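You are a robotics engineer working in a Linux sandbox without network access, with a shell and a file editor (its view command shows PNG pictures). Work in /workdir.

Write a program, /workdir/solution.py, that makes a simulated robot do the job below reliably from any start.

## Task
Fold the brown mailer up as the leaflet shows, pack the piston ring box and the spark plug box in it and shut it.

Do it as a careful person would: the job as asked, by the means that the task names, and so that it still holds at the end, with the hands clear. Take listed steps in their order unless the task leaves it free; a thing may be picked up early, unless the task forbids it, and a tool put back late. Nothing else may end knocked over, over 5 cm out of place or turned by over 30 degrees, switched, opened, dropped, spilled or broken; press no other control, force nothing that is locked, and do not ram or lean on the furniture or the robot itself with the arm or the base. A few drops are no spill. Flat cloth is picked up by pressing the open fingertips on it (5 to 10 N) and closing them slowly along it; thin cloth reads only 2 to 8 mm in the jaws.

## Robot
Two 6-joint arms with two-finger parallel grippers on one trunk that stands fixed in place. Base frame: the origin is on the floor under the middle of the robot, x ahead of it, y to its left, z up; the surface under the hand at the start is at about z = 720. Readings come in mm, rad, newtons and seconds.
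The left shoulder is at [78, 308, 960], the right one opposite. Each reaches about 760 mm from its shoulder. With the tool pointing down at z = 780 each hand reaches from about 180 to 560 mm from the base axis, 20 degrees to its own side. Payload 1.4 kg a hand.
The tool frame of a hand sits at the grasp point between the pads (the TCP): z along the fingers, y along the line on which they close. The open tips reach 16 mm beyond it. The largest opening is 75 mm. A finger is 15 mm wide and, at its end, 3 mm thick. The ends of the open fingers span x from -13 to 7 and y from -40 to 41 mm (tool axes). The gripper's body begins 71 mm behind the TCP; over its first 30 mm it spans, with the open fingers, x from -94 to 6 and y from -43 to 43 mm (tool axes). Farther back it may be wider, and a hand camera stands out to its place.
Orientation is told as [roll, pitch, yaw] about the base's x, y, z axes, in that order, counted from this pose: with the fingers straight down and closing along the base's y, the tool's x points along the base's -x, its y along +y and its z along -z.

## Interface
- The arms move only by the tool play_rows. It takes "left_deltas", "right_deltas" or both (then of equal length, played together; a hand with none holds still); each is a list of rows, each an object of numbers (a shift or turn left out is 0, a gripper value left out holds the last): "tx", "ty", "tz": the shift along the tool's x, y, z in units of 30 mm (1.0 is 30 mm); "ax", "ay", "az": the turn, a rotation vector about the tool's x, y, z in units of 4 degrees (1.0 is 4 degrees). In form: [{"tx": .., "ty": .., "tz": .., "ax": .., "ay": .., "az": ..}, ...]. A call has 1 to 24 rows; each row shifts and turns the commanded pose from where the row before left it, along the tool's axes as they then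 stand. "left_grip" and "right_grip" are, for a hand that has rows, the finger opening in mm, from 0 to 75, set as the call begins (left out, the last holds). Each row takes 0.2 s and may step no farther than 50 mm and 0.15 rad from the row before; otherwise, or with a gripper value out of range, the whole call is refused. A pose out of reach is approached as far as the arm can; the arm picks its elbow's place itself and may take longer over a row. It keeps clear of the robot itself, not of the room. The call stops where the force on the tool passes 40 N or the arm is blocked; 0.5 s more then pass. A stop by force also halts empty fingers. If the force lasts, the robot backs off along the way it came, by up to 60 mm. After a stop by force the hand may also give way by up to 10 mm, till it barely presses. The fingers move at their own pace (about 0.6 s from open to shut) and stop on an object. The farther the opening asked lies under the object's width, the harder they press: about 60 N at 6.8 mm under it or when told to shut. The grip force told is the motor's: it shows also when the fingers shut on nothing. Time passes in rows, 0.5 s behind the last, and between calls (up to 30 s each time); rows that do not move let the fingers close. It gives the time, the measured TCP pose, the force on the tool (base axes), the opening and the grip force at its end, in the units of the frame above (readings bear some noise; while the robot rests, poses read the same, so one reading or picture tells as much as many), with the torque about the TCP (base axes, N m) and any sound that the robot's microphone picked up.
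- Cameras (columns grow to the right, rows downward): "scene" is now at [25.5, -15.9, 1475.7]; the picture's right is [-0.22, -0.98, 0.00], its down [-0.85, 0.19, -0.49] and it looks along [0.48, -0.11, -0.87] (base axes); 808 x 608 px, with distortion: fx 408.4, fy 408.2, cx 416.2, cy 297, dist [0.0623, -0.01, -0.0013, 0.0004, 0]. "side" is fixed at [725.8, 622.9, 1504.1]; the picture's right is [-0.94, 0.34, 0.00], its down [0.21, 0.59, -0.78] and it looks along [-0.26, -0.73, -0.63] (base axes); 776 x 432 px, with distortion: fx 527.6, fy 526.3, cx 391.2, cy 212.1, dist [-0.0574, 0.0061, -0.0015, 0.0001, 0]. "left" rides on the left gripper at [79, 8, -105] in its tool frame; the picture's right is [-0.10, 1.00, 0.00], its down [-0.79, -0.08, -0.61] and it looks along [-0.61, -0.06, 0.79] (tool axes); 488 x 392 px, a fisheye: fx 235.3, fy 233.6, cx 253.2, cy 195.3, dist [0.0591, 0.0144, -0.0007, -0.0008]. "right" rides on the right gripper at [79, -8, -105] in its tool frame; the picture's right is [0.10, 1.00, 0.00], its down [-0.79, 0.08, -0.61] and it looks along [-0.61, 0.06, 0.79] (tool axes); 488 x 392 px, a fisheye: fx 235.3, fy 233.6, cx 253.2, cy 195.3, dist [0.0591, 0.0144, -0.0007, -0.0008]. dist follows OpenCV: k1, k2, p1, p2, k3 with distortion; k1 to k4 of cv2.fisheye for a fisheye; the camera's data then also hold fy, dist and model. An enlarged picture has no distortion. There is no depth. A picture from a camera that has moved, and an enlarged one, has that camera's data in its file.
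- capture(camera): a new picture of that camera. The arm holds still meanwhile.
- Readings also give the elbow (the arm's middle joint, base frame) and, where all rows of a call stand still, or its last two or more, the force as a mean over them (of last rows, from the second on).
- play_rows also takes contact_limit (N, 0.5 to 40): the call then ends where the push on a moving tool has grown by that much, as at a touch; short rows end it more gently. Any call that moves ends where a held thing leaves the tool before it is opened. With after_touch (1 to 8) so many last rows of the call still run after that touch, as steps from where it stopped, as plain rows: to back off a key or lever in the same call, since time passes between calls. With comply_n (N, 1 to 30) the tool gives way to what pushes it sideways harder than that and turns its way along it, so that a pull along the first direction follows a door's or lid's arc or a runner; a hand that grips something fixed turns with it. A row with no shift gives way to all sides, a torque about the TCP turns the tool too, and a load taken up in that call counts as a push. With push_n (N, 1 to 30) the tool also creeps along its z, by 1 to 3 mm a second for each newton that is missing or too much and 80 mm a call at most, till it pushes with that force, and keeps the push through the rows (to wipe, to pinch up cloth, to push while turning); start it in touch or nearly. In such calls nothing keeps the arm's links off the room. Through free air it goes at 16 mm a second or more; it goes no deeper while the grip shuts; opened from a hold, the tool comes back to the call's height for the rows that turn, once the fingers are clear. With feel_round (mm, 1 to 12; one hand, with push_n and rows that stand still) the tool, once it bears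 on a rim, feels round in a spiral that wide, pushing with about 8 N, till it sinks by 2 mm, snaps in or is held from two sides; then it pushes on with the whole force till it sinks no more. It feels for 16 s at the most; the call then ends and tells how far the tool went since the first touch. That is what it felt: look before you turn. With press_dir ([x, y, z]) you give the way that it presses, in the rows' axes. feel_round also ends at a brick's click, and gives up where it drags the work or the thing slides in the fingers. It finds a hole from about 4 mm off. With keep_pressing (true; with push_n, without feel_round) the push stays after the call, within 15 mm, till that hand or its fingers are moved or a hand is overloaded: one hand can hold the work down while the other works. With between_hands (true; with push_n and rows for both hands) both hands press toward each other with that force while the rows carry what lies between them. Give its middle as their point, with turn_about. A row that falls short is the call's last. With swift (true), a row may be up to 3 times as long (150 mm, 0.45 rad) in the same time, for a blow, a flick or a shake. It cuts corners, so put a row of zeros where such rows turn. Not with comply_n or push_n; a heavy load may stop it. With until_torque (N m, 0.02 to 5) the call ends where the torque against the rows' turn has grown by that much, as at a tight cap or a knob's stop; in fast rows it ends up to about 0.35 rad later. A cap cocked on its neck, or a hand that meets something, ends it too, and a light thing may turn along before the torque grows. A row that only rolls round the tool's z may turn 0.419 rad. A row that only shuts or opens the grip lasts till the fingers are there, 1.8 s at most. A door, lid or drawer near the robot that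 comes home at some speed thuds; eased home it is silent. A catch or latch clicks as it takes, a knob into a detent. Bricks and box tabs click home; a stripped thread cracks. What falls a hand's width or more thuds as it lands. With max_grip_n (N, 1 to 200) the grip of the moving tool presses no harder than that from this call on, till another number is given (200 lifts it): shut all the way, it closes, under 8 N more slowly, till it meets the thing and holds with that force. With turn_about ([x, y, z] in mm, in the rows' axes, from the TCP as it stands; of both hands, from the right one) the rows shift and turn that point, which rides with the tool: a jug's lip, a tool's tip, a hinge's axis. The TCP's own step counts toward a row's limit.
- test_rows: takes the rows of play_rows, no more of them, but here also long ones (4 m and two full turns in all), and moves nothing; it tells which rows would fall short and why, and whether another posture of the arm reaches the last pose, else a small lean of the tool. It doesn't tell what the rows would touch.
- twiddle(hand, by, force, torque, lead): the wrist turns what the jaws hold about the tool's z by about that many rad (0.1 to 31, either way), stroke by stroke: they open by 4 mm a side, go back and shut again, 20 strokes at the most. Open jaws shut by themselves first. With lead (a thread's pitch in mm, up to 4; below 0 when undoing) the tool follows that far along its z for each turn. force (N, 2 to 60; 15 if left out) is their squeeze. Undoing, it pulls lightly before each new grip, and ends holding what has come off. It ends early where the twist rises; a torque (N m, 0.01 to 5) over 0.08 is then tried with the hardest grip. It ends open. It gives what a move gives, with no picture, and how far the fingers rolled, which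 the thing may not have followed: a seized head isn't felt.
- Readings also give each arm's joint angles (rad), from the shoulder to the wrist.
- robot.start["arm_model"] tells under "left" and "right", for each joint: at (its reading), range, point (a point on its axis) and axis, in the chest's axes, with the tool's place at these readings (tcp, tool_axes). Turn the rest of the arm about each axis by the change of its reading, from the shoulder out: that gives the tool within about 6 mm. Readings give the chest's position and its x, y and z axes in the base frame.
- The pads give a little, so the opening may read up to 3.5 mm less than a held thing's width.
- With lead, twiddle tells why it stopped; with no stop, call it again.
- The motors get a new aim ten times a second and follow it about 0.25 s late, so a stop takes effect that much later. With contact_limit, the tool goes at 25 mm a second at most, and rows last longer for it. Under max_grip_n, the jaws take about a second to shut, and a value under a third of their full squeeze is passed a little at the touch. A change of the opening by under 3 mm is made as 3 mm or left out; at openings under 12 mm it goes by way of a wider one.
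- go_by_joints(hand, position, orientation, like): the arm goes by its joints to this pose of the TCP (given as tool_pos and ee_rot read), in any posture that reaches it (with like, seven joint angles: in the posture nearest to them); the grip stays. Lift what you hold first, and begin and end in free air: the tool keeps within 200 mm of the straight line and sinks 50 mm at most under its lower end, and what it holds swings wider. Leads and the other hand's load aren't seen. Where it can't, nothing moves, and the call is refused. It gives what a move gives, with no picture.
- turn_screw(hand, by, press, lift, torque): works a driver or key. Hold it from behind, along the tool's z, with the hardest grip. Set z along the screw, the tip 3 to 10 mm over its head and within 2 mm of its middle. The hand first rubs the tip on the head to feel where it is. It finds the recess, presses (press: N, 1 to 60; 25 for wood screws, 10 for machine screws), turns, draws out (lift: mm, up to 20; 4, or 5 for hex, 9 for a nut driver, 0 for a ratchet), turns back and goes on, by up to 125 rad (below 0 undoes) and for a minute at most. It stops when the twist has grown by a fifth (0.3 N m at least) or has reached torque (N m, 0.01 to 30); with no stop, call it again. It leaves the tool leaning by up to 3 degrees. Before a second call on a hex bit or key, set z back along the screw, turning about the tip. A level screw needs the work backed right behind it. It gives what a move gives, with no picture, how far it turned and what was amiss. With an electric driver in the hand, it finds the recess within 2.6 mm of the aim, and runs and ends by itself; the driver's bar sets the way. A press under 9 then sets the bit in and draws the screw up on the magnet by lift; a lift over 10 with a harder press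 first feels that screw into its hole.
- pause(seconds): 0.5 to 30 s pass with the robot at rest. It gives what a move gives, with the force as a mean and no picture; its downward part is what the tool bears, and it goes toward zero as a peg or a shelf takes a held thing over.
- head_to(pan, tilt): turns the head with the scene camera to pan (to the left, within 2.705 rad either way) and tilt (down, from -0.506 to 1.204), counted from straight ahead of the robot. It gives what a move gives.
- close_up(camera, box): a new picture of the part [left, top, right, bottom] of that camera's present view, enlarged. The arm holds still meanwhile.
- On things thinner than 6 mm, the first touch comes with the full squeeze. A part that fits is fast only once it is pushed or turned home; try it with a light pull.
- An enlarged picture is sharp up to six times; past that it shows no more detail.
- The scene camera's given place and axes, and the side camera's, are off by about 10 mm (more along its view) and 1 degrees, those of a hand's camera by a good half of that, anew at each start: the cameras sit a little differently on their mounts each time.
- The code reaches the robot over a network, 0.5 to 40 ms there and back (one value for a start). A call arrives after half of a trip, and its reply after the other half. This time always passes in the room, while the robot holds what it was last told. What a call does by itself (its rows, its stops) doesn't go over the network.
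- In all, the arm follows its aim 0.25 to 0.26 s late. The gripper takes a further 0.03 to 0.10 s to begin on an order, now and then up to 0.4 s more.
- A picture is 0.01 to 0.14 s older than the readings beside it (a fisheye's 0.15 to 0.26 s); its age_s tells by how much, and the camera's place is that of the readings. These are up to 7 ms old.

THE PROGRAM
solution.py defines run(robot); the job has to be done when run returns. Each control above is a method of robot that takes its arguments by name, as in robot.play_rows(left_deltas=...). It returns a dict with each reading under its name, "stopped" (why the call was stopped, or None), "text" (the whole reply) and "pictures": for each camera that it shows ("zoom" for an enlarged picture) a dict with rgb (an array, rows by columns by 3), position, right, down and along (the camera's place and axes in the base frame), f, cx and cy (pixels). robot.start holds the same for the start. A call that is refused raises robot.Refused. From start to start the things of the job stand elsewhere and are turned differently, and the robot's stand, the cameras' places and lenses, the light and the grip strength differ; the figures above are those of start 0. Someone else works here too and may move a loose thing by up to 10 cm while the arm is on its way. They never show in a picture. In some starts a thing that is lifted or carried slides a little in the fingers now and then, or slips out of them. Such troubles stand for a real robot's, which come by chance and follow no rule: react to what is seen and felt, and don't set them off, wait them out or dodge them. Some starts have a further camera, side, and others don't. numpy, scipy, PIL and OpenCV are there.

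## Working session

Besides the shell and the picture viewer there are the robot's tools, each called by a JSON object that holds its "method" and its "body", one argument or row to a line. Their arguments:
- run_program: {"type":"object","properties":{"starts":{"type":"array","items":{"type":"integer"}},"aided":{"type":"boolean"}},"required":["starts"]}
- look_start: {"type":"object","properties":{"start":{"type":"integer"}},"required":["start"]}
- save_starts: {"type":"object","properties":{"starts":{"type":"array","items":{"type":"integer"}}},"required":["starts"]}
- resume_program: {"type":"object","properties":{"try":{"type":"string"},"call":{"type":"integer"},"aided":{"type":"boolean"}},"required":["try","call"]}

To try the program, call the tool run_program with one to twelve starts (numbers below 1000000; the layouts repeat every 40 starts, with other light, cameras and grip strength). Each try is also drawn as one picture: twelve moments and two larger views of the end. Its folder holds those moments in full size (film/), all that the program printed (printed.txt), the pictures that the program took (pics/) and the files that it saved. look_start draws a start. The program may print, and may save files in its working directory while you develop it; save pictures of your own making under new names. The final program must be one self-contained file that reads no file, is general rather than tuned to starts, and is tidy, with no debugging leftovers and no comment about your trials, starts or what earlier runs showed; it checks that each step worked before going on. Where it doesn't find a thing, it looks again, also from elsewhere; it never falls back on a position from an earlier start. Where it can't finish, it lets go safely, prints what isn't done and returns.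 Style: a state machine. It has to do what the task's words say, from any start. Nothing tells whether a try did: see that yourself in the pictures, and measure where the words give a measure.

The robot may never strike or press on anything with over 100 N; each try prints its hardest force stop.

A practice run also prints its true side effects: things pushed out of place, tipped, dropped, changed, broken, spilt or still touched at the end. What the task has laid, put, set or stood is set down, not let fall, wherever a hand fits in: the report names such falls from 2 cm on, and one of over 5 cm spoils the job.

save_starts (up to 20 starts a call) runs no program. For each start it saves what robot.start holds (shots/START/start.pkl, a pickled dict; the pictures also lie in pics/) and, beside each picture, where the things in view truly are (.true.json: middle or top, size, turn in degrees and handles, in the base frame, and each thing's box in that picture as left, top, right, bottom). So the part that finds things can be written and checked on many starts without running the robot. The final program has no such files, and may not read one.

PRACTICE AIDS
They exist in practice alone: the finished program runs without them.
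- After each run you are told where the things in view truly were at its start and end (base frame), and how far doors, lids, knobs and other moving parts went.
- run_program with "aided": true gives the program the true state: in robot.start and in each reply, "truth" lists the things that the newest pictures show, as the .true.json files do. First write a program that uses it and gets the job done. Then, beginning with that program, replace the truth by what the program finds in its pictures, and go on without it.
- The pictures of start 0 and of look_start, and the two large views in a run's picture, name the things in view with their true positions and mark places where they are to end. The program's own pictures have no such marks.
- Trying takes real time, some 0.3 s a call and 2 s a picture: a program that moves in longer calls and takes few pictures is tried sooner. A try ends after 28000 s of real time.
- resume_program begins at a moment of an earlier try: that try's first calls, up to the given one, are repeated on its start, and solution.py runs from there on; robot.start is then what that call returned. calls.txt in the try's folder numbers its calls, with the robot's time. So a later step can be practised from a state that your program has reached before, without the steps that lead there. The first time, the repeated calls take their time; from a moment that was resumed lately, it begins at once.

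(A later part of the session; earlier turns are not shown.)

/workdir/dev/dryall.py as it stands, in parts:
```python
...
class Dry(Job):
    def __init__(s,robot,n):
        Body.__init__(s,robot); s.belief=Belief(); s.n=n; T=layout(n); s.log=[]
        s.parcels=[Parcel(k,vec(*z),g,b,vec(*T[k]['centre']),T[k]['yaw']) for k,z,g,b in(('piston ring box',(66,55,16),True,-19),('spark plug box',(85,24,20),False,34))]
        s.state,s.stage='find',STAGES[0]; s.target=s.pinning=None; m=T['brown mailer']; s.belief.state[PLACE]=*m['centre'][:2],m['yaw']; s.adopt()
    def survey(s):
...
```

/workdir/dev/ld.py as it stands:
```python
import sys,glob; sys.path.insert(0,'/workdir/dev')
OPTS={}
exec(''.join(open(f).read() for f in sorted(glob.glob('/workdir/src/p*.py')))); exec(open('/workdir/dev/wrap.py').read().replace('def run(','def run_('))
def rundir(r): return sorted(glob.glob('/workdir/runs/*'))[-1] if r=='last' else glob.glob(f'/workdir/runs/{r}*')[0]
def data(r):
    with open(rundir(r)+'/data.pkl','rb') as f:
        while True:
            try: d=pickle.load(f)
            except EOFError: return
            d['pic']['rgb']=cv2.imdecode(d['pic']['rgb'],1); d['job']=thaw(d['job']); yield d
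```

```bash
cd /workdir/dev; sed -i "/if g==75 and getattr(s,'cam',None)/d; s/s.state,s.stage='find',STAGES\[0\];/s.state,s.stage='find',STAGES[0]; s.setbacks=Counter();/" dryall.py; (OMP_NUM_THREADS=1 python3 dryall.py $(seq 0 14) > /tmp/d1.txt 2>&1 &  OMP_NUM_THREADS=1 python3 dryall.py $(seq 15 29) > /tmp/d2.txt 2>&1; wait); cat /tmp/d1.txt /tmp/d2.txt | grep -v "^     " | cut -c1-150 | awk '{print}' | grep -c . ; grep -h "SETBACK\|Error\|SHOVE" /tmp/d1.txt /tmp/d2.txt | cut -c1-200
```

```text
30
0 e193 [405. -15.] sSHOVE[-80.   1.] sl>648,300 pl>648,209 leg92/28 leg92/28 in l in l shut 1 | 313c 2536r 12s 
2 e306 [400.  10.] pl>403,376 sSHOVE[-79. -10.] sl>511,406 leg191/-1 in l in l shut -1 | 303c 2391r 9s 
3 e255 [410. -95.] sl>645,209 pSHOVE[-48.  64.] pSHOVE[-48.  64.] pr>511,80 pl>646,118 leg60/50 in l in l shut 1 | 322c 2565r 13s 
16 e139 [400.  10.] pl>645,300 sSHOVE[-6. 80.] sl>648,193 leg119/22 in l in l shut -1 | 303c 2385r 10s 
```

{"method": "run_program", "body": {
  "starts": [11,15,16,17,18,23,24,25,26,28,52,62],
  "aided": true
}}

```text
start 11: the program ran to its end; ended at 935 s after 506 calls; force stops 0; side effects: none; picture: runs/085_start11/film.png
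truly, at the start (base frame, mm): brown mailer middle [313.0, -78.0, 721.0], turned -103.0 degrees; piston ring box middle [557.0, 82.0, 728.0], turned 8.0 degrees; brown mailer inside top [317.0, -79.0, 723.0], turned -103.0 degrees; spark plug box middle [502.0, 199.0, 730.0], turned 59.0 degrees; brown mailer right outer wall middle [287.0, -191.0, 721.0], turned to -0.0 degrees (shut 90.0, open 0.0); brown mailer right wall top middle [280.0, -223.0, 721.0], turned to -0.0 degrees (shut 90.0, open 0.0); brown mailer right back ear middle [366.0, -197.0, 721.0], turned to 0.0 degrees (shut 90.0, open 0.0); brown mailer right front ear middle [213.0, -162.0, 721.0], turned to -0.0 degrees (shut 90.0, open 0.0); brown mailer right inner wall middle [273.0, -254.0, 721.0], turned to -0.0 degrees (shut 90.0, open 0.0); brown mailer back wall middle [391.0, -96.0, 721.0], turned to -0.0 degrees (shut 90.0, open 0.0); brown mailer front wall middle [235.0, -60.0, 721.0], turned to 0.0 degrees (shut 90.0, open 0.0); brown mailer right lid wing middle [446.0, -207.0, 721.0], turned to 0.0 degrees (shut 90.0, open 0.0); brown mailer lid middle [467.0, -113.0, 721.0], turned to -0.0 degrees (shut 90.0, open 0.0); brown mailer left outer wall middle [338.0, 35.0, 721.0], turned to -0.0 degrees (shut 90.0, open 0.0); brown mailer left back ear middle [412.0, 6.0, 721.0], turned to 0.0 degrees (shut 90.0, open 0.0); brown mailer left front ear middle [259.0, 41.0, 721.0], turned to -0.0 degrees (shut 90.0, open 0.0)
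truly, at the end (base frame, mm): brown mailer middle [415.0, 10.0, 721.0], turned -92.0 degrees; piston ring box middle [419.0, 33.0, 731.0], turned -3.0 degrees; brown mailer inside top [419.0, 10.0, 723.0], turned -92.0 degrees; spark plug box middle [415.0, -20.0, 733.0], turned -3.0 degrees; wire brush middle [297.0, -509.0, 740.0], turned -60.0 degrees; lapping stick middle [385.0, -405.0, 729.0], turned -127.0 degrees; spark plug middle [142.0, -533.0, 728.0], turned -85.0 degrees; piston middle [453.0, -566.0, 743.0], turned -105.0 degrees; head nut middle [228.0, -688.0, 729.0], turned -135.0 degrees; steel rinsing cup middle [396.0, -693.0, 758.0], turned -135.0 degrees; head nut middle [211.0, -711.0, 729.0], turned -118.0 degrees; copper washer middle [258.0, -718.0, 725.0], turned -135.0 degrees; steel nut dish middle [212.0, -735.0, 732.0], turned -130.0 degrees; brown mailer left wall top middle [417.0, 92.0, 781.0], turned to 80.6 degrees (shut 90.0, open 0.0); copper washer middle [242.0, -741.0, 725.0], turned -135.0 degrees; brown mailer left front ear middle [389.0, 93.0, 750.0], turned to 89.4 degrees (shut 90.0, open 0.0)
truly, parts that move: brown mailer right outer wall turns from 90 (shut) to 0 (open) degrees: -0 at the start, -0.1 to 90.4 on the way, 89.6 at the end; brown mailer right wall top turns from 90 (shut) to 0 (open) degrees: -0 at the start, -0.2 to 98.9 on the way, 81.8 at the end; brown mailer right back ear turns from 90 (shut) to 0 (open) degrees: 0 at the start, -23 to 146.6 on the way, 89.4 at the end; brown mailer right front ear turns from 90 (shut) to 0 (open) degrees: -0 at the start, -6.7 to 148.2 on the way, 89.4 at the end; brown mailer right inner wall turns from 90 (shut) to 0 (open) degrees: -0 at the start, -0 to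 112.2 on the way, 97.5 at the end; brown mailer back wall turns from 90 (shut) to 0 (open) degrees: -0 at the start, -0 to 146.2 on the way, 91.2 at the end; brown mailer front wall turns from 90 (shut) to 0 (open) degrees: 0 at the start, 0 to 139.7 on the way, 89.2 at the end; brown mailer right lid wing turns from 90 (shut) to 0 (open) degrees: 0 at the start, 0 to 146.2 on the way, 89 at the end
The mailer is folded, packed and shut.
END 506 done 23:13:41 cpu=52

start 15: the program ran to its end; ended at 1021 s after 525 calls; force stops 0; side effects: none; picture: runs/085_start15/film.png
truly, at the start (base frame, mm): brown mailer middle [277.0, -129.0, 721.0], turned -142.0 degrees; piston ring box middle [523.0, -1.0, 728.0], turned -8.0 degrees; brown mailer inside top [280.0, -132.0, 723.0], turned -142.0 degrees; spark plug box middle [478.0, 90.0, 730.0], turned 75.0 degrees; brown mailer tuck flap middle [422.0, -312.0, 721.0], turned to -0.0 degrees (shut 90.0, open 0.0); brown mailer lid middle [375.0, -253.0, 721.0], turned to -0.0 degrees (shut 90.0, open 0.0); lapping stick middle [385.0, -405.0, 729.0], turned -127.0 degrees; brown mailer right lid wing middle [300.0, -313.0, 721.0], turned to 0.0 degrees (shut 90.0, open 0.0); brown mailer left lid wing middle [451.0, -194.0, 721.0], turned to 0.0 degrees (shut 90.0, open 0.0); brown mailer back wall middle [327.0, -192.0, 721.0], turned to -0.0 degrees (shut 90.0, open 0.0); brown mailer right back ear middle [244.0, -255.0, 721.0], turned to 0.0 degrees (shut 90.0, open 0.0); brown mailer left back ear middle [408.0, -126.0, 721.0], turned to 0.0 degrees (shut 90.0, open 0.0); wire brush middle [297.0, -509.0, 740.0], turned -60.0 degrees; piston middle [453.0, -566.0, 743.0], turned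 -105.0 degrees; leaflet middle [710.0, -441.0, 974.0], turned -135.0 degrees; brown mailer right outer wall middle [187.0, -201.0, 721.0], turned to -0.0 degrees (shut 90.0, open 0.0)
truly, at the end (base frame, mm): brown mailer middle [406.0, -5.0, 721.0], turned -97.0 degrees; piston ring box middle [412.0, 18.0, 731.0], turned -6.0 degrees; brown mailer inside top [410.0, -6.0, 723.0], turned -97.0 degrees; spark plug box middle [404.0, -38.0, 733.0], turned 173.0 degrees; wire brush middle [297.0, -509.0, 740.0], turned -60.0 degrees; lapping stick middle [385.0, -405.0, 729.0], turned -127.0 degrees; spark plug middle [142.0, -533.0, 728.0], turned -85.0 degrees; piston middle [453.0, -566.0, 743.0], turned -105.0 degrees; head nut middle [228.0, -688.0, 729.0], turned -135.0 degrees; steel rinsing cup middle [396.0, -693.0, 758.0], turned -135.0 degrees; head nut middle [211.0, -711.0, 729.0], turned -118.0 degrees; copper washer middle [258.0, -718.0, 725.0], turned -135.0 degrees; steel nut dish middle [212.0, -735.0, 732.0], turned -130.0 degrees; copper washer middle [242.0, -741.0, 725.0], turned -135.0 degrees; brown mailer left wall top middle [415.0, 77.0, 781.0], turned to 80.9 degrees (shut 90.0, open 0.0); brown mailer left front ear middle [387.0, 80.0, 750.0], turned to 89.4 degrees (shut 90.0, open 0.0)
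truly, parts that move: brown mailer tuck flap turns from 90 (shut) to 0 (open) degrees: -0 at the start, -0 to 130.8 on the way, 88.1 at the end; brown mailer lid turns from 90 (shut) to 0 (open) degrees: -0 at the start, -2.8 to 91.5 on the way, 91.5 at the end; brown mailer right lid wing turns from 90 (shut) to 0 (open) degrees: 0 at the start, 0 to 143.9 on the way, 89 at the end; brown mailer left lid wing turns from 90 (shut) to 0 (open) degrees: 0 at the start, 0 to 154.5 on the way, 92.5 at the end; brown mailer back wall turns from 90 (shut) to 0 (open) degrees: -0 at the start, -0 to 147 on the way, 91.2 at the end; brown mailer right back ear turns from 90 (shut) to 0 (open) degrees: 0 at the start, -25.4 to 148.7 on the way, 89.4 at the end; brown mailer left back ear turns from 90 (shut) to 0 (open) degrees: 0 at the start, -25.8 to 151.9 on the way, 89.4 at the end; brown mailer right outer wall turns from 90 (shut) to 0 (open) degrees: -0 at the start, -0 to 90.4 on the way, 89.6 at the end
The mailer is folded, packed and shut.
END 525 done 23:16:55 cpu=62

start 16: the program ran to its end; ended at 1028 s after 549 calls; force stops 0; side effects: none; picture: runs/085_start16/film.png
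truly, at the start (base frame, mm): brown mailer middle [329.0, -86.0, 721.0], turned -112.0 degrees; piston ring box middle [495.0, 162.0, 728.0], turned 86.0 degrees; brown mailer inside top [332.0, -88.0, 723.0], turned -112.0 degrees; spark plug box middle [677.0, 36.0, 730.0], turned 4.0 degrees; brown mailer back wall middle [403.0, -116.0, 721.0], turned to -0.0 degrees (shut 90.0, open 0.0); brown mailer right back ear middle [363.0, -212.0, 721.0], turned to 0.0 degrees (shut 90.0, open 0.0); brown mailer right outer wall middle [286.0, -194.0, 721.0], turned to -0.0 degrees (shut 90.0, open 0.0); brown mailer lid middle [476.0, -145.0, 721.0], turned to -0.0 degrees (shut 90.0, open 0.0); brown mailer right lid wing middle [440.0, -234.0, 721.0], turned to 0.0 degrees (shut 90.0, open 0.0); brown mailer right wall top middle [274.0, -224.0, 721.0], turned to -0.0 degrees (shut 90.0, open 0.0); brown mailer front wall middle [254.0, -57.0, 721.0], turned to 0.0 degrees (shut 90.0, open 0.0); brown mailer left back ear middle [440.0, -18.0, 721.0], turned to 0.0 degrees (shut 90.0, open 0.0); brown mailer right front ear middle [217.0, -154.0, 721.0], turned to -0.0 degrees (shut 90.0, open 0.0); brown mailer right inner wall middle [262.0, -254.0, 721.0], turned to -0.0 degrees (shut 90.0, open 0.0); brown mailer left outer wall middle [371.0, 21.0, 721.0], turned to -0.0 degrees (shut 90.0, open 0.0); brown mailer left lid wing middle [511.0, -56.0, 721.0], turned to 0.0 degrees (shut 90.0, open 0.0)
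truly, at the end (base frame, mm): brown mailer middle [410.0, 9.0, 721.0], turned -95.0 degrees; piston ring box middle [414.0, 35.0, 731.0], turned 173.0 degrees; brown mailer inside top [414.0, 8.0, 723.0], turned -95.0 degrees; spark plug box middle [410.0, -22.0, 733.0], turned -7.0 degrees; wire brush middle [297.0, -509.0, 740.0], turned -60.0 degrees; lapping stick middle [385.0, -405.0, 729.0], turned -127.0 degrees; spark plug middle [142.0, -533.0, 728.0], turned -85.0 degrees; piston middle [453.0, -566.0, 743.0], turned -105.0 degrees; head nut middle [228.0, -688.0, 729.0], turned -135.0 degrees; steel rinsing cup middle [396.0, -693.0, 758.0], turned -135.0 degrees; head nut middle [211.0, -711.0, 729.0], turned -118.0 degrees; copper washer middle [258.0, -718.0, 725.0], turned -135.0 degrees; brown mailer left wall top middle [418.0, 91.0, 781.0], turned to 80.8 degrees (shut 90.0, open 0.0); brown mailer left front ear middle [389.0, 94.0, 750.0], turned to 89.4 degrees (shut 90.0, open 0.0); steel nut dish middle [212.0, -735.0, 732.0], turned -130.0 degrees; copper washer middle [242.0, -741.0, 725.0], turned -135.0 degrees
truly, parts that move: brown mailer back wall turns from 90 (shut) to 0 (open) degrees: -0 at the start, -0 to 146.4 on the way, 91.2 at the end; brown mailer right back ear turns from 90 (shut) to 0 (open) degrees: 0 at the start, -23.7 to 151.5 on the way, 89.5 at the end; brown mailer right outer wall turns from 90 (shut) to 0 (open) degrees: -0 at the start, -0 to 90.4 on the way, 89.6 at the end; brown mailer lid turns from 90 (shut) to 0 (open) degrees: -0 at the start, -3.4 to 91.5 on the way, 91.5 at the end; brown mailer right lid wing turns from 90 (shut) to 0 (open) degrees: 0 at the start, -0.2 to 157.9 on the way, 94.3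 at the end; brown mailer right wall top turns from 90 (shut) to 0 (open) degrees: -0 at the start, -0.2 to 98.7 on the way, 80.7 at the end; brown mailer front wall turns from 90 (shut) to 0 (open) degrees: 0 at the start, 0 to 139.8 on the way, 89.2 at the end; brown mailer left back ear turns from 90 (shut) to 0 (open) degrees: 0 at the start, -24.2 to 151.7 on the way, 89.4 at the end
[386] Setback in pack: the spark plug box is not where it was
The mailer is folded, packed and shut.
END 549 done 23:17:25 cpu=63

start 17: the program ran to its end; ended at 1034 s after 552 calls; force stops 1, the hardest at 40 N; side effects: none; picture: runs/085_start17/film.png
truly, at the start (base frame, mm): brown mailer middle [293.0, -110.0, 721.0], turned -118.0 degrees; piston ring box middle [544.0, -30.0, 728.0], turned 55.0 degrees; brown mailer inside top [296.0, -112.0, 723.0], turned -118.0 degrees; spark plug box middle [464.0, 85.0, 730.0], turned -68.0 degrees; brown mailer back wall middle [364.0, -147.0, 721.0], turned to -0.0 degrees (shut 90.0, open 0.0); brown mailer right outer wall middle [239.0, -213.0, 721.0], turned to -0.0 degrees (shut 90.0, open 0.0); brown mailer right back ear middle [314.0, -239.0, 721.0], turned to 0.0 degrees (shut 90.0, open 0.0); brown mailer front wall middle [222.0, -74.0, 721.0], turned to 0.0 degrees (shut 90.0, open 0.0); brown mailer right wall top middle [224.0, -242.0, 721.0], turned to -0.0 degrees (shut 90.0, open 0.0); brown mailer right front ear middle [175.0, -167.0, 721.0], turned to -0.0 degrees (shut 90.0, open 0.0); brown mailer lid middle [433.0, -184.0, 721.0], turned to -0.0 degrees (shut 90.0, open 0.0); brown mailer right inner wall middle [209.0, -270.0, 721.0], turned to -0.0 degrees (shut 90.0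, open 0.0); brown mailer right lid wing middle [389.0, -269.0, 721.0], turned to 0.0 degrees (shut 90.0, open 0.0); brown mailer left back ear middle [411.0, -54.0, 721.0], turned to 0.0 degrees (shut 90.0, open 0.0); brown mailer left outer wall middle [346.0, -8.0, 721.0], turned to -0.0 degrees (shut 90.0, open 0.0); brown mailer left front ear middle [271.0, 19.0, 721.0], turned to -0.0 degrees (shut 90.0, open 0.0)
truly, at the end (base frame, mm): brown mailer middle [419.0, 8.0, 721.0], turned -91.0 degrees; piston ring box middle [426.0, 28.0, 731.0], turned -3.0 degrees; brown mailer inside top [423.0, 8.0, 723.0], turned -91.0 degrees; spark plug box middle [419.0, -25.0, 733.0], turned -4.0 degrees; lapping stick middle [350.0, -440.0, 729.0], turned -127.0 degrees; wire brush middle [262.0, -544.0, 740.0], turned -60.0 degrees; piston middle [417.0, -601.0, 743.0], turned -105.0 degrees; spark plug middle [107.0, -569.0, 728.0], turned -85.0 degrees; leaflet middle [629.0, -509.0, 974.0], turned -135.0 degrees; steel rinsing cup middle [361.0, -728.0, 758.0], turned -135.0 degrees; head nut middle [193.0, -723.0, 729.0], turned -135.0 degrees; brown mailer left wall top middle [421.0, 91.0, 781.0], turned to 81.1 degrees (shut 90.0, open 0.0); brown mailer left front ear middle [392.0, 91.0, 750.0], turned to 89.4 degrees (shut 90.0, open 0.0); brown mailer left outer wall middle [421.0, 94.0, 751.0], turned to 89.6 degrees (shut 90.0, open 0.0); copper washer middle [223.0, -753.0, 725.0], turned -135.0 degrees; brown mailer right wall top middle [418.0, -74.0, 781.0], turned to 81.9 degrees (shut 90.0, open 0.0)
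truly, parts that move: brown mailer back wall turns from 90 (shut) to 0 (open) degrees: -0 at the start, -0 to 146.4 on the way, 91.2 at the end; brown mailer right outer wall turns from 90 (shut) to 0 (open) degrees: -0 at the start, -0 to 90.4 on the way, 89.6 at the end; brown mailer right back ear turns from 90 (shut) to 0 (open) degrees: 0 at the start, -23.5 to 150.1 on the way, 89.4 at the end; brown mailer front wall turns from 90 (shut) to 0 (open) degrees: 0 at the start, 0 to 139.3 on the way, 89.2 at the end; brown mailer right wall top turns from 90 (shut) to 0 (open) degrees: -0 at the start, -0.1 to 98.8 on the way, 81.9 at the end; brown mailer right front ear turns from 90 (shut) to 0 (open) degrees: -0 at the start, -6.5 to 149.2 on the way, 89.4 at the end; brown mailer lid turns from 90 (shut) to 0 (open) degrees: -0 at the start, -3.6 to 91.5 on the way, 91.5 at the end; brown mailer right inner wall turns from 90 (shut) to 0 (open) degrees: -0 at the start, -0 to 112.1 on the way, 97.3 at the end
[353] Setback in left_side: stopped in row 1 (right hand): the force on the tool passed its limit at 40 N (the readings are from after the stop); the commanded pose is now the measured one
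The mailer is folded, packed and shut.
END 552 done 23:17:39 cpu=60

start 18: the program ran to its end; ended at 1005 s after 523 calls; force stops 0; side effects: none; picture: runs/085_start18/film.png
truly, at the start (base frame, mm): brown mailer middle [293.0, -150.0, 721.0], turned -117.0 degrees; piston ring box middle [560.0, 113.0, 728.0], turned 52.0 degrees; brown mailer inside top [296.0, -152.0, 723.0], turned -117.0 degrees; spark plug box middle [527.0, 2.0, 730.0], turned -46.0 degrees; brown mailer back wall middle [364.0, -186.0, 721.0], turned to -0.0 degrees (shut 90.0, open 0.0); brown mailer lid middle [434.0, -222.0, 721.0], turned to -0.0 degrees (shut 90.0, open 0.0); brown mailer right back ear middle [315.0, -278.0, 721.0], turned to 0.0 degrees (shut 90.0, open 0.0); brown mailer left back ear middle [410.0, -92.0, 721.0], turned to 0.0 degrees (shut 90.0, open 0.0); brown mailer right outer wall middle [240.0, -253.0, 721.0], turned to -0.0 degrees (shut 90.0, open 0.0); brown mailer left outer wall middle [345.0, -47.0, 721.0], turned to -0.0 degrees (shut 90.0, open 0.0); brown mailer right lid wing middle [390.0, -307.0, 721.0], turned to 0.0 degrees (shut 90.0, open 0.0); brown mailer left lid wing middle [478.0, -136.0, 721.0], turned to 0.0 degrees (shut 90.0, open 0.0); brown mailer front wall middle [222.0, -114.0, 721.0], turned to 0.0 degrees (shut 90.0, open 0.0); brown mailer right wall top middle [225.0, -282.0, 721.0], turned to -0.0 degrees (shut 90.0, open 0.0); brown mailer left wall top middle [360.0, -17.0, 721.0], turned to -0.0 degrees (shut 90.0, open 0.0); brown mailer tuck flap middle [500.0, -255.0, 721.0], turned to -0.0 degrees (shut 90.0, open 0.0)
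truly, at the end (base frame, mm): brown mailer middle [424.0, -29.0, 721.0], turned -91.0 degrees; piston ring box middle [425.0, -3.0, 731.0], turned -3.0 degrees; brown mailer inside top [428.0, -29.0, 723.0], turned -91.0 degrees; spark plug box middle [422.0, -55.0, 733.0], turned -1.0 degrees; lapping stick middle [420.0, -440.0, 729.0], turned -127.0 degrees; wire brush middle [332.0, -544.0, 740.0], turned -60.0 degrees; spark plug middle [177.0, -569.0, 728.0], turned -85.0 degrees; piston middle [488.0, -601.0, 743.0], turned -105.0 degrees; head nut middle [264.0, -723.0, 729.0], turned -135.0 degrees; brown mailer right wall top middle [422.0, -112.0, 781.0], turned to 81.2 degrees (shut 90.0, open 0.0); brown mailer right front ear middle [393.0, -111.0, 750.0], turned to 89.4 degrees (shut 90.0, open 0.0); head nut middle [246.0, -747.0, 729.0], turned -118.0 degrees; brown mailer right outer wall middle [422.0, -115.0, 751.0], turned to 89.6 degrees (shut 90.0, open 0.0); copper washer middle [293.0, -753.0, 725.0], turned -135.0 degrees; steel rinsing cup middle [431.0, -728.0, 758.0], turned -135.0 degrees; brown mailer right inner wall middle [422.0, -108.0, 753.0], turned to 98.0 degrees (shut 90.0, open 0.0)
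truly, parts that move: brown mailer back wall turns from 90 (shut) to 0 (open) degrees: -0 at the start, -0 to 146.6 on the way, 91.2 at the end; brown mailer lid turns from 90 (shut) to 0 (open) degrees: -0 at the start, -3.4 to 91.5 on the way, 91.5 at the end; brown mailer right back ear turns from 90 (shut) to 0 (open) degrees: 0 at the start, -23.8 to 153 on the way, 89.4 at the end; brown mailer left back ear turns from 90 (shut) to 0 (open) degrees: 0 at the start, -24.8 to 148.7 on the way, 89.4 at the end; brown mailer right outer wall turns from 90 (shut) to 0 (open) degrees: -0 at the start, -0 to 90.5 on the way, 89.6 at the end; brown mailer left outer wall turns from 90 (shut) to 0 (open) degrees: -0 at the start, -4.2 to 90.4 on the way, 89.6 at the end; brown mailer right lid wing turns from 90 (shut) to 0 (open) degrees: 0 at the start, -0.1 to 148.1 on the way, 89 at the end; brown mailer left lid wing turns from 90 (shut) to 0 (open) degrees: 0 at the start, 0 to 154.7 on the way, 92.6 at the end
The mailer is folded, packed and shut.
END 523 done 23:17:38 cpu=58

start 23: the program ran to its end; ended at 972 s after 520 calls; force stops 0; side effects: none; picture: runs/085_start23/film.png
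truly, at the start (base frame, mm): brown mailer middle [436.0, -73.0, 721.0], turned -120.0 degrees; piston ring box middle [449.0, 199.0, 728.0], turned -178.0 degrees; brown mailer inside top [439.0, -74.0, 723.0], turned -120.0 degrees; spark plug box middle [374.0, 113.0, 730.0], turned -123.0 degrees; brown mailer right front ear middle [316.0, -124.0, 721.0], turned to -0.0 degrees (shut 90.0, open 0.0); brown mailer right outer wall middle [379.0, -173.0, 721.0], turned to -0.0 degrees (shut 90.0, open 0.0); brown mailer right wall top middle [362.0, -201.0, 721.0], turned to -0.0 degrees (shut 90.0, open 0.0); brown mailer right inner wall middle [346.0, -229.0, 721.0], turned to -0.0 degrees (shut 90.0, open 0.0); brown mailer front wall middle [367.0, -33.0, 721.0], turned to 0.0 degrees (shut 90.0, open 0.0); brown mailer right back ear middle [452.0, -202.0, 721.0], turned to 0.0 degrees (shut 90.0, open 0.0); brown mailer back wall middle [506.0, -112.0, 721.0], turned to -0.0 degrees (shut 90.0, open 0.0); brown mailer left front ear middle [420.0, 57.0, 721.0], turned to -0.0 degrees (shut 90.0, open 0.0); lapping stick middle [350.0, -370.0, 729.0], turned -127.0 degrees; brown mailer right lid wing middle [526.0, -235.0, 721.0], turned to 0.0 degrees (shut 90.0, open 0.0); brown mailer left outer wall middle [493.0, 28.0, 721.0], turned to -0.0 degrees (shut 90.0, open 0.0); brown mailer lid middle [573.0, -151.0, 721.0], turned to -0.0 degrees (shut 90.0, open 0.0)
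truly, at the end (base frame, mm): brown mailer middle [384.0, 18.0, 721.0], turned -88.0 degrees; piston ring box middle [385.0, 40.0, 731.0], turned 180.0 degrees; brown mailer inside top [388.0, 18.0, 723.0], turned -88.0 degrees; spark plug box middle [389.0, -14.0, 733.0], turned 0.0 degrees; wire brush middle [262.0, -474.0, 740.0], turned -60.0 degrees; lapping stick middle [350.0, -370.0, 729.0], turned -127.0 degrees; spark plug middle [107.0, -498.0, 728.0], turned -85.0 degrees; piston middle [417.0, -530.0, 743.0], turned -105.0 degrees; steel rinsing cup middle [361.0, -658.0, 758.0], turned -135.0 degrees; head nut middle [193.0, -653.0, 729.0], turned -135.0 degrees; copper washer middle [223.0, -682.0, 725.0], turned -135.0 degrees; head nut middle [175.0, -676.0, 729.0], turned -118.0 degrees; copper washer middle [207.0, -706.0, 725.0], turned -135.0 degrees; steel nut dish middle [177.0, -700.0, 732.0], turned -130.0 degrees; brown mailer left wall top middle [381.0, 100.0, 781.0], turned to 80.9 degrees (shut 90.0, open 0.0); brown mailer left front ear middle [352.0, 99.0, 750.0], turned to 89.4 degrees (shut 90.0, open 0.0)
truly, parts that move: brown mailer right front ear turns from 90 (shut) to 0 (open) degrees: -0 at the start, -9.6 to 148.2 on the way, 89.4 at the end; brown mailer right outer wall turns from 90 (shut) to 0 (open) degrees: -0 at the start, -0 to 90.4 on the way, 89.6 at the end; brown mailer right wall top turns from 90 (shut) to 0 (open) degrees: -0 at the start, -0.2 to 99 on the way, 81.6 at the end; brown mailer right inner wall turns from 90 (shut) to 0 (open) degrees: -0 at the start, -0 to 111.8 on the way, 97.6 at the end; brown mailer front wall turns from 90 (shut) to 0 (open) degrees: 0 at the start, 0 to 141.1 on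 the way, 89.2 at the end; brown mailer right back ear turns from 90 (shut) to 0 (open) degrees: 0 at the start, -23.9 to 150.1 on the way, 89.4 at the end; brown mailer back wall turns from 90 (shut) to 0 (open) degrees: -0 at the start, -0 to 146.5 on the way, 91.2 at the end; brown mailer left front ear turns from 90 (shut) to 0 (open) degrees: -0 at the start, -11.4 to 147.9 on the way, 89.4 at the end
The mailer is folded, packed and shut.
END 520 done 23:15:12 cpu=55

start 24: the program ran to its end; ended at 1018 s after 532 calls; force stops 0; side effects: none; picture: runs/085_start24/film.png
truly, at the start (base frame, mm): brown mailer middle [345.0, -158.0, 721.0], turned -118.0 degrees; piston ring box middle [589.0, -36.0, 728.0], turned 150.0 degrees; brown mailer inside top [349.0, -160.0, 723.0], turned -118.0 degrees; spark plug box middle [437.0, 119.0, 730.0], turned -95.0 degrees; brown mailer left front ear middle [326.0, -29.0, 721.0], turned to -0.0 degrees (shut 90.0, open 0.0); brown mailer left inner wall middle [431.0, 0.0, 721.0], turned to -0.0 degrees (shut 90.0, open 0.0); brown mailer left wall top middle [416.0, -28.0, 721.0], turned to -0.0 degrees (shut 90.0, open 0.0); brown mailer left outer wall middle [400.0, -56.0, 721.0], turned to -0.0 degrees (shut 90.0, open 0.0); brown mailer right outer wall middle [290.0, -259.0, 721.0], turned to -0.0 degrees (shut 90.0, open 0.0); brown mailer right wall top middle [275.0, -288.0, 721.0], turned to -0.0 degrees (shut 90.0, open 0.0); brown mailer right back ear middle [365.0, -287.0, 721.0], turned to 0.0 degrees (shut 90.0, open 0.0); brown mailer right front ear middle [227.0, -212.0, 721.0], turned to -0.0 degrees (shut 90.0, open 0.0); brown mailer back wall middle [416.0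, -196.0, 721.0], turned to -0.0 degrees (shut 90.0, open 0.0); brown mailer right inner wall middle [259.0, -316.0, 721.0], turned to -0.0 degrees (shut 90.0, open 0.0); brown mailer front wall middle [275.0, -120.0, 721.0], turned to 0.0 degrees (shut 90.0, open 0.0); brown mailer right lid wing middle [439.0, -318.0, 721.0], turned to 0.0 degrees (shut 90.0, open 0.0)
truly, at the end (base frame, mm): brown mailer middle [438.0, -3.0, 721.0], turned -95.0 degrees; piston ring box middle [442.0, 22.0, 731.0], turned 173.0 degrees; brown mailer inside top [442.0, -3.0, 723.0], turned -95.0 degrees; spark plug box middle [433.0, -28.0, 733.0], turned -7.0 degrees; wire brush middle [297.0, -509.0, 740.0], turned -60.0 degrees; lapping stick middle [385.0, -405.0, 729.0], turned -127.0 degrees; spark plug middle [142.0, -533.0, 728.0], turned -85.0 degrees; piston middle [453.0, -566.0, 743.0], turned -105.0 degrees; head nut middle [228.0, -688.0, 729.0], turned -135.0 degrees; steel rinsing cup middle [396.0, -693.0, 758.0], turned -135.0 degrees; head nut middle [211.0, -711.0, 729.0], turned -118.0 degrees; copper washer middle [258.0, -718.0, 725.0], turned -135.0 degrees; steel nut dish middle [212.0, -735.0, 732.0], turned -130.0 degrees; copper washer middle [242.0, -741.0, 725.0], turned -135.0 degrees; brown mailer left wall top middle [445.0, 80.0, 781.0], turned to 80.7 degrees (shut 90.0, open 0.0); brown mailer left front ear middle [416.0, 82.0, 750.0], turned to 89.4 degrees (shut 90.0, open 0.0)
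truly, parts that move: brown mailer left front ear turns from 90 (shut) to 0 (open) degrees: -0 at the start, -9 to 148.7 on the way, 89.4 at the end; brown mailer left inner wall turns from 90 (shut) to 0 (open) degrees: -0 at the start, -0 to 111.1 on the way, 98.5 at the end; brown mailer left wall top turns from 90 (shut) to 0 (open) degrees: -0 at the start, -0.4 to 99.3 on the way, 80.7 at the end; brown mailer left outer wall turns from 90 (shut) to 0 (open) degrees: -0 at the start, -3.4 to 90.4 on the way, 89.6 at the end; brown mailer right outer wall turns from 90 (shut) to 0 (open) degrees: -0 at the start, -0 to 90.4 on the way, 89.6 at the end; brown mailer right wall top turns from 90 (shut) to 0 (open) degrees: -0 at the start, -0.1 to 99.1 on the way, 81.8 at the end; brown mailer right back ear turns from 90 (shut) to 0 (open) degrees: 0 at the start, -24.6 to 152 on the way, 89.4 at the end; brown mailer right front ear turns from 90 (shut) to 0 (open) degrees: -0 at the start, -7.8 to 151.5 on the way, 89.4 at the end
The mailer is folded, packed and shut.
END 532 done 23:16:17 cpu=57

start 25: the program ran to its end; ended at 1022 s after 541 calls; force stops 0; side effects: none; picture: runs/085_start25/film.png
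truly, at the start (base frame, mm): brown mailer middle [354.0, -123.0, 721.0], turned -109.0 degrees; piston ring box middle [580.0, 22.0, 728.0], turned 121.0 degrees; brown mailer inside top [357.0, -124.0, 723.0], turned -109.0 degrees; spark plug box middle [444.0, 190.0, 730.0], turned 76.0 degrees; brown mailer right outer wall middle [317.0, -232.0, 721.0], turned to -0.0 degrees (shut 90.0, open 0.0); brown mailer right back ear middle [395.0, -247.0, 721.0], turned to 0.0 degrees (shut 90.0, open 0.0); brown mailer right wall top middle [306.0, -263.0, 721.0], turned to -0.0 degrees (shut 90.0, open 0.0); brown mailer right front ear middle [246.0, -196.0, 721.0], turned to -0.0 degrees (shut 90.0, open 0.0); brown mailer back wall middle [430.0, -148.0, 721.0], turned to -0.0 degrees (shut 90.0, open 0.0); brown mailer right inner wall middle [296.0, -293.0, 721.0], turned to -0.0 degrees (shut 90.0, open 0.0); brown mailer front wall middle [278.0, -97.0, 721.0], turned to 0.0 degrees (shut 90.0, open 0.0); brown mailer right lid wing middle [473.0, -264.0, 721.0], turned to 0.0 degrees (shut 90.0, open 0.0); brown mailer lid middle [504.0, -173.0, 721.0], turned to -0.0 degrees (shut 90.0, open 0.0); brown mailer left outer wall middle [391.0, -13.0, 721.0], turned to -0.0 degrees (shut 90.0, open 0.0); brown mailer left back ear middle [461.0, -49.0, 721.0], turned to 0.0 degrees (shut 90.0, open 0.0); brown mailer left front ear middle [313.0, 1.0, 721.0], turned to -0.0 degrees (shut 90.0, open 0.0)
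truly, at the end (base frame, mm): brown mailer middle [395.0, 1.0, 721.0], turned -93.0 degrees; piston ring box middle [404.0, 31.0, 731.0], turned 175.0 degrees; brown mailer inside top [399.0, 0.0, 723.0], turned -93.0 degrees; spark plug box middle [395.0, -28.0, 733.0], turned 178.0 degrees; lapping stick middle [314.0, -405.0, 729.0], turned -127.0 degrees; wire brush middle [226.0, -509.0, 740.0], turned -60.0 degrees; piston middle [382.0, -566.0, 743.0], turned -105.0 degrees; spark plug middle [71.0, -533.0, 728.0], turned -85.0 degrees; steel rinsing cup middle [325.0, -693.0, 758.0], turned -135.0 degrees; head nut middle [158.0, -688.0, 729.0], turned -135.0 degrees; leaflet middle [639.0, -441.0, 974.0], turned -135.0 degrees; copper washer middle [187.0, -718.0, 725.0], turned -135.0 degrees; head nut middle [140.0, -711.0, 729.0], turned -118.0 degrees; brown mailer right wall top middle [390.0, -82.0, 781.0], turned to 81.3 degrees (shut 90.0, open 0.0); brown mailer left wall top middle [400.0, 83.0, 781.0], turned to 80.9 degrees (shut 90.0, open 0.0); brown mailer left front ear middle [371.0, 85.0, 750.0], turned to 89.4 degrees (shut 90.0, open 0.0)
truly, parts that move: brown mailer right outer wall turns from 90 (shut) to 0 (open) degrees: -0 at the start, -0 to 90.4 on the way, 89.6 at the end; brown mailer right back ear turns from 90 (shut) to 0 (open) degrees: 0 at the start, -24.9 to 145.7 on the way, 89.4 at the end; brown mailer right wall top turns from 90 (shut) to 0 (open) degrees: -0 at the start, -0.2 to 98.9 on the way, 81.3 at the end; brown mailer right front ear turns from 90 (shut) to 0 (open) degrees: -0 at the start, -3.3 to 148.4 on the way, 89.4 at the end; brown mailer back wall turns from 90 (shut) to 0 (open) degrees: -0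 at the start, -0 to 146.8 on the way, 91.2 at the end; brown mailer right inner wall turns from 90 (shut) to 0 (open) degrees: -0 at the start, -0 to 111.9 on the way, 97.9 at the end; brown mailer front wall turns from 90 (shut) to 0 (open) degrees: 0 at the start, 0 to 137.2 on the way, 89.2 at the end; brown mailer right lid wing turns from 90 (shut) to 0 (open) degrees: 0 at the start, -0.4 to 149.2 on the way, 89 at the end
The mailer is folded, packed and shut.
END 541 done 23:18:30 cpu=62

start 26: the program ran to its end; ended at 1135 s after 604 calls; force stops 0; side effects: none; picture: runs/085_start26/film.png
truly, at the start (base frame, mm): brown mailer middle [335.0, -203.0, 721.0], turned -154.0 degrees; piston ring box middle [662.0, -171.0, 728.0], turned -10.0 degrees; brown mailer inside top [337.0, -206.0, 723.0], turned -154.0 degrees; spark plug box middle [506.0, 18.0, 730.0], turned 79.0 degrees; brown mailer right back ear middle [275.0, -319.0, 721.0], turned to 0.0 degrees (shut 90.0, open 0.0); brown mailer right outer wall middle [231.0, -253.0, 721.0], turned to -0.0 degrees (shut 90.0, open 0.0); brown mailer back wall middle [370.0, -275.0, 721.0], turned to -0.0 degrees (shut 90.0, open 0.0); brown mailer right wall top middle [201.0, -267.0, 721.0], turned to -0.0 degrees (shut 90.0, open 0.0); brown mailer right inner wall middle [172.0, -281.0, 721.0], turned to -0.0 degrees (shut 90.0, open 0.0); brown mailer right lid wing middle [317.0, -387.0, 721.0], turned to 0.0 degrees (shut 90.0, open 0.0); brown mailer right front ear middle [207.0, -177.0, 721.0], turned to -0.0 degrees (shut 90.0, open 0.0); brown mailer lid middle [404.0, -345.0, 721.0], turned to -0.0 degrees (shut 90.0, open 0.0); brown mailer front wall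 middle [300.0, -131.0, 721.0], turned to 0.0 degrees (shut 90.0, open 0.0); brown mailer left back ear middle [463.0, -228.0, 721.0], turned to 0.0 degrees (shut 90.0, open 0.0); brown mailer left outer wall middle [439.0, -152.0, 721.0], turned to -0.0 degrees (shut 90.0, open 0.0); brown mailer tuck flap middle [436.0, -413.0, 721.0], turned to -0.0 degrees (shut 90.0, open 0.0)
truly, at the end (base frame, mm): brown mailer middle [419.0, -101.0, 721.0], turned -92.0 degrees; piston ring box middle [425.0, -73.0, 731.0], turned -5.0 degrees; brown mailer inside top [423.0, -101.0, 723.0], turned -92.0 degrees; spark plug box middle [418.0, -127.0, 733.0], turned -3.0 degrees; lapping stick middle [420.0, -511.0, 729.0], turned -127.0 degrees; wire brush middle [332.0, -615.0, 740.0], turned -60.0 degrees; brown mailer right wall top middle [416.0, -183.0, 781.0], turned to 81.1 degrees (shut 90.0, open 0.0); brown mailer right front ear middle [387.0, -182.0, 750.0], turned to 89.4 degrees (shut 90.0, open 0.0); brown mailer right outer wall middle [416.0, -187.0, 751.0], turned to 89.6 degrees (shut 90.0, open 0.0); spark plug middle [177.0, -639.0, 728.0], turned -85.0 degrees; brown mailer right inner wall middle [416.0, -180.0, 753.0], turned to 98.1 degrees (shut 90.0, open 0.0); brown mailer right lid wing middle [418.0, -175.0, 757.0], turned to 89.6 degrees (shut 90.0, open 0.0); brown mailer right back ear middle [444.0, -184.0, 749.0], turned to 89.4 degrees (shut 90.0, open 0.0); brown mailer front wall middle [368.0, -99.0, 751.0], turned to 89.2 degrees (shut 90.0, open 0.0); brown mailer tuck flap middle [371.0, -99.0, 750.0], turned to 88.1 degrees (shut 90.0, open 0.0); brown mailer lid middle [419.0, -101.0, 778.0], turned to 91.5 degrees (shut 90.0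, open 0.0)
truly, parts that move: brown mailer right back ear turns from 90 (shut) to 0 (open) degrees: 0 at the start, -23.5 to 149.8 on the way, 89.4 at the end; brown mailer right outer wall turns from 90 (shut) to 0 (open) degrees: -0 at the start, -0.1 to 90.4 on the way, 89.6 at the end; brown mailer back wall turns from 90 (shut) to 0 (open) degrees: -0 at the start, -0 to 146.2 on the way, 91.2 at the end; brown mailer right wall top turns from 90 (shut) to 0 (open) degrees: -0 at the start, -0.2 to 98.5 on the way, 81.1 at the end; brown mailer right inner wall turns from 90 (shut) to 0 (open) degrees: -0 at the start, -0 to 111.5 on the way, 98.1 at the end; brown mailer right lid wing turns from 90 (shut) to 0 (open) degrees: 0 at the start, -0.1 to 150.2 on the way, 89.6 at the end; brown mailer right front ear turns from 90 (shut) to 0 (open) degrees: -0 at the start, -5.1 to 151.2 on the way, 89.4 at the end; brown mailer lid turns from 90 (shut) to 0 (open) degrees: -0 at the start, -6.6 to 91.5 on the way, 91.5 at the end
[24] Setback in park: the spark plug box is not where it was
[38] Setback in park: the spark plug box is not where it was
The mailer is folded, packed and shut.
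END 604 done 23:19:41 cpu=75

start 28: the program ran to its end; ended at 1280 s after 675 calls; force stops 0; side effects: none; picture: runs/085_start28/film.png
truly, at the start (base frame, mm): brown mailer middle [313.0, -75.0, 721.0], turned -116.0 degrees; piston ring box middle [549.0, 23.0, 728.0], turned -179.0 degrees; brown mailer inside top [317.0, -77.0, 723.0], turned -116.0 degrees; spark plug box middle [427.0, 169.0, 730.0], turned -50.0 degrees; brown mailer back wall middle [385.0, -110.0, 721.0], turned to -0.0 degrees (shut 90.0, open 0.0); brown mailer right back ear middle [338.0, -203.0, 721.0], turned to 0.0 degrees (shut 90.0, open 0.0); brown mailer lid middle [456.0, -144.0, 721.0], turned to -0.0 degrees (shut 90.0, open 0.0); brown mailer right lid wing middle [414.0, -231.0, 721.0], turned to 0.0 degrees (shut 90.0, open 0.0); brown mailer left inner wall middle [392.0, 87.0, 721.0], turned to -0.0 degrees (shut 90.0, open 0.0); brown mailer right outer wall middle [263.0, -179.0, 721.0], turned to -0.0 degrees (shut 90.0, open 0.0); brown mailer left wall top middle [378.0, 58.0, 721.0], turned to -0.0 degrees (shut 90.0, open 0.0); brown mailer left back ear middle [429.0, -16.0, 721.0], turned to 0.0 degrees (shut 90.0, open 0.0); brown mailer right wall top middle [248.0, -209.0, 721.0], turned to -0.0 degrees (shut 90.0, open 0.0); brown mailer left front ear middle [288.0, 53.0, 721.0], turned to -0.0 degrees (shut 90.0, open 0.0); brown mailer left lid wing middle [498.0, -58.0, 721.0], turned to 0.0 degrees (shut 90.0, open 0.0); brown mailer tuck flap middle [523.0, -177.0, 721.0], turned to -0.0 degrees (shut 90.0, open 0.0)
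truly, at the end (base frame, mm): brown mailer middle [406.0, 32.0, 721.0], turned -94.0 degrees; piston ring box middle [411.0, 58.0, 731.0], turned 176.0 degrees; brown mailer inside top [410.0, 32.0, 723.0], turned -94.0 degrees; spark plug box middle [399.0, 5.0, 733.0], turned -5.0 degrees; wire brush middle [262.0, -474.0, 740.0], turned -60.0 degrees; lapping stick middle [350.0, -370.0, 729.0], turned -127.0 degrees; piston middle [417.0, -530.0, 743.0], turned -105.0 degrees; spark plug middle [107.0, -498.0, 728.0], turned -85.0 degrees; steel rinsing cup middle [361.0, -658.0, 758.0], turned -135.0 degrees; head nut middle [193.0, -653.0, 729.0], turned -135.0 degrees; copper washer middle [223.0, -682.0, 725.0], turned -135.0 degrees; head nut middle [175.0, -676.0, 729.0], turned -118.0 degrees; brown mailer left wall top middle [412.0, 115.0, 781.0], turned to 81.0 degrees (shut 90.0, open 0.0); brown mailer left front ear middle [383.0, 117.0, 750.0], turned to 89.4 degrees (shut 90.0, open 0.0); copper washer middle [206.0, -706.0, 725.0], turned -135.0 degrees; brown mailer left lid wing middle [409.0, 107.0, 779.0], turned to 89.7 degrees (shut 90.0, open 0.0)
truly, parts that move: brown mailer back wall turns from 90 (shut) to 0 (open) degrees: -0 at the start, -0 to 146.8 on the way, 89.6 at the end; brown mailer right back ear turns from 90 (shut) to 0 (open) degrees: 0 at the start, -24.7 to 148.3 on the way, 89.4 at the end; brown mailer lid turns from 90 (shut) to 0 (open) degrees: -0 at the start, -3.7 to 81.6 on the way, 68.1 at the end; brown mailer right lid wing turns from 90 (shut) to 0 (open) degrees: 0 at the start, -0.2 to 157.9 on the way, 94.5 at the end; brown mailer left inner wall turns from 90 (shut) to 0 (open) degrees: -0 at the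 start, -0.1 to 111 on the way, 98.2 at the end; brown mailer right outer wall turns from 90 (shut) to 0 (open) degrees: -0 at the start, -0 to 90.4 on the way, 89.6 at the end; brown mailer left wall top turns from 90 (shut) to 0 (open) degrees: -0 at the start, -0.1 to 99.3 on the way, 81 at the end; brown mailer left back ear turns from 90 (shut) to 0 (open) degrees: 0 at the start, -25.8 to 155 on the way, 89.4 at the end
[410] Setback in pack: the spark plug box is not where it was
[575] Setback in shut: the lid does not stay shut
[593] Setback in shut: the lid does not stay shut
[609] Setback in shut: the lid does not stay shut
[636] Setback in shut: the lid does not stay shut
[652] Setback in shut: the lid does not stay shut
[669] Setback in shut: the lid does not stay shut
Not done: shut
END 675 shut 23:23:28 cpu=82

start 52: the program ran to its end; ended at 1029 s after 552 calls; force stops 0; side effects: none; picture: runs/085_start52/film.png
truly, at the start (base frame, mm): brown mailer middle [473.0, -201.0, 721.0], turned -84.0 degrees; piston ring box middle [469.0, 181.0, 728.0], turned 22.0 degrees; brown mailer inside top [477.0, -201.0, 723.0], turned -84.0 degrees; spark plug box middle [624.0, 55.0, 730.0], turned -169.0 degrees; brown mailer front wall middle [394.0, -209.0, 721.0], turned to 0.0 degrees (shut 90.0, open 0.0); brown mailer right front ear middle [406.0, -313.0, 721.0], turned to -0.0 degrees (shut 90.0, open 0.0); brown mailer left front ear middle [385.0, -105.0, 721.0], turned to -0.0 degrees (shut 90.0, open 0.0); brown mailer right outer wall middle [485.0, -316.0, 721.0], turned to -0.0 degrees (shut 90.0, open 0.0); brown mailer left inner wall middle [455.0, -22.0, 721.0], turned to -0.0 degrees (shut 90.0, open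 0.0); brown mailer right wall top middle [488.0, -349.0, 721.0], turned to -0.0 degrees (shut 90.0, open 0.0); brown mailer left outer wall middle [462.0, -86.0, 721.0], turned to -0.0 degrees (shut 90.0, open 0.0); brown mailer left wall top middle [458.0, -54.0, 721.0], turned to -0.0 degrees (shut 90.0, open 0.0); brown mailer right inner wall middle [491.0, -381.0, 721.0], turned to -0.0 degrees (shut 90.0, open 0.0); brown mailer back wall middle [553.0, -193.0, 721.0], turned to -0.0 degrees (shut 90.0, open 0.0); brown mailer right back ear middle [562.0, -297.0, 721.0], turned to 0.0 degrees (shut 90.0, open 0.0); brown mailer left back ear middle [541.0, -90.0, 721.0], turned to 0.0 degrees (shut 90.0, open 0.0)
truly, at the end (base frame, mm): brown mailer middle [441.0, -4.0, 721.0], turned -90.0 degrees; piston ring box middle [442.0, 15.0, 731.0], turned -2.0 degrees; brown mailer inside top [445.0, -4.0, 723.0], turned -90.0 degrees; spark plug box middle [443.0, -39.0, 733.0], turned -179.0 degrees; brown mailer left wall top middle [441.0, 79.0, 781.0], turned to 80.6 degrees (shut 90.0, open 0.0); brown mailer right wall top middle [442.0, -87.0, 781.0], turned to 81.4 degrees (shut 90.0, open 0.0); brown mailer left front ear middle [412.0, 78.0, 750.0], turned to 89.4 degrees (shut 90.0, open 0.0); brown mailer right front ear middle [413.0, -87.0, 750.0], turned to 89.4 degrees (shut 90.0, open 0.0); brown mailer left outer wall middle [441.0, 82.0, 751.0], turned to 89.6 degrees (shut 90.0, open 0.0); brown mailer right outer wall middle [442.0, -90.0, 751.0], turned to 89.6 degrees (shut 90.0, open 0.0); brown mailer left inner wall middle [441.0, 75.0, 753.0], turned to 98.6 degrees (shut 90.0, open 0.0); brown mailer right inner wall middle [442.0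, -83.0, 753.0], turned to 97.9 degrees (shut 90.0, open 0.0); brown mailer left lid wing middle [442.0, 70.0, 757.0], turned to 92.1 degrees (shut 90.0, open 0.0); brown mailer right lid wing middle [443.0, -79.0, 757.0], turned to 89.0 degrees (shut 90.0, open 0.0); brown mailer left back ear middle [468.0, 79.0, 749.0], turned to 89.4 degrees (shut 90.0, open 0.0); brown mailer right back ear middle [469.0, -87.0, 749.0], turned to 89.4 degrees (shut 90.0, open 0.0)
truly, parts that move: brown mailer front wall turns from 90 (shut) to 0 (open) degrees: 0 at the start, -0.4 to 139.9 on the way, 89.2 at the end; brown mailer right front ear turns from 90 (shut) to 0 (open) degrees: -0 at the start, -7 to 151.5 on the way, 89.4 at the end; brown mailer left front ear turns from 90 (shut) to 0 (open) degrees: -0 at the start, -8 to 145.8 on the way, 89.4 at the end; brown mailer right outer wall turns from 90 (shut) to 0 (open) degrees: -0 at the start, -0 to 90.4 on the way, 89.6 at the end; brown mailer left inner wall turns from 90 (shut) to 0 (open) degrees: -0 at the start, -0 to 111.5 on the way, 98.6 at the end; brown mailer right wall top turns from 90 (shut) to 0 (open) degrees: -0 at the start, -0.2 to 98.7 on the way, 81.4 at the end; brown mailer left outer wall turns from 90 (shut) to 0 (open) degrees: -0 at the start, -2.9 to 90.4 on the way, 89.6 at the end; brown mailer left wall top turns from 90 (shut) to 0 (open) degrees: -0 at the start, -0.2 to 99.4 on the way, 80.6 at the end
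The mailer is folded, packed and shut.
END 552 done 23:18:58 cpu=62

start 62: the program ran to its end; ended at 1008 s after 524 calls; force stops 1, the hardest at 40 N; side effects: none; picture: runs/085_start62/film.png
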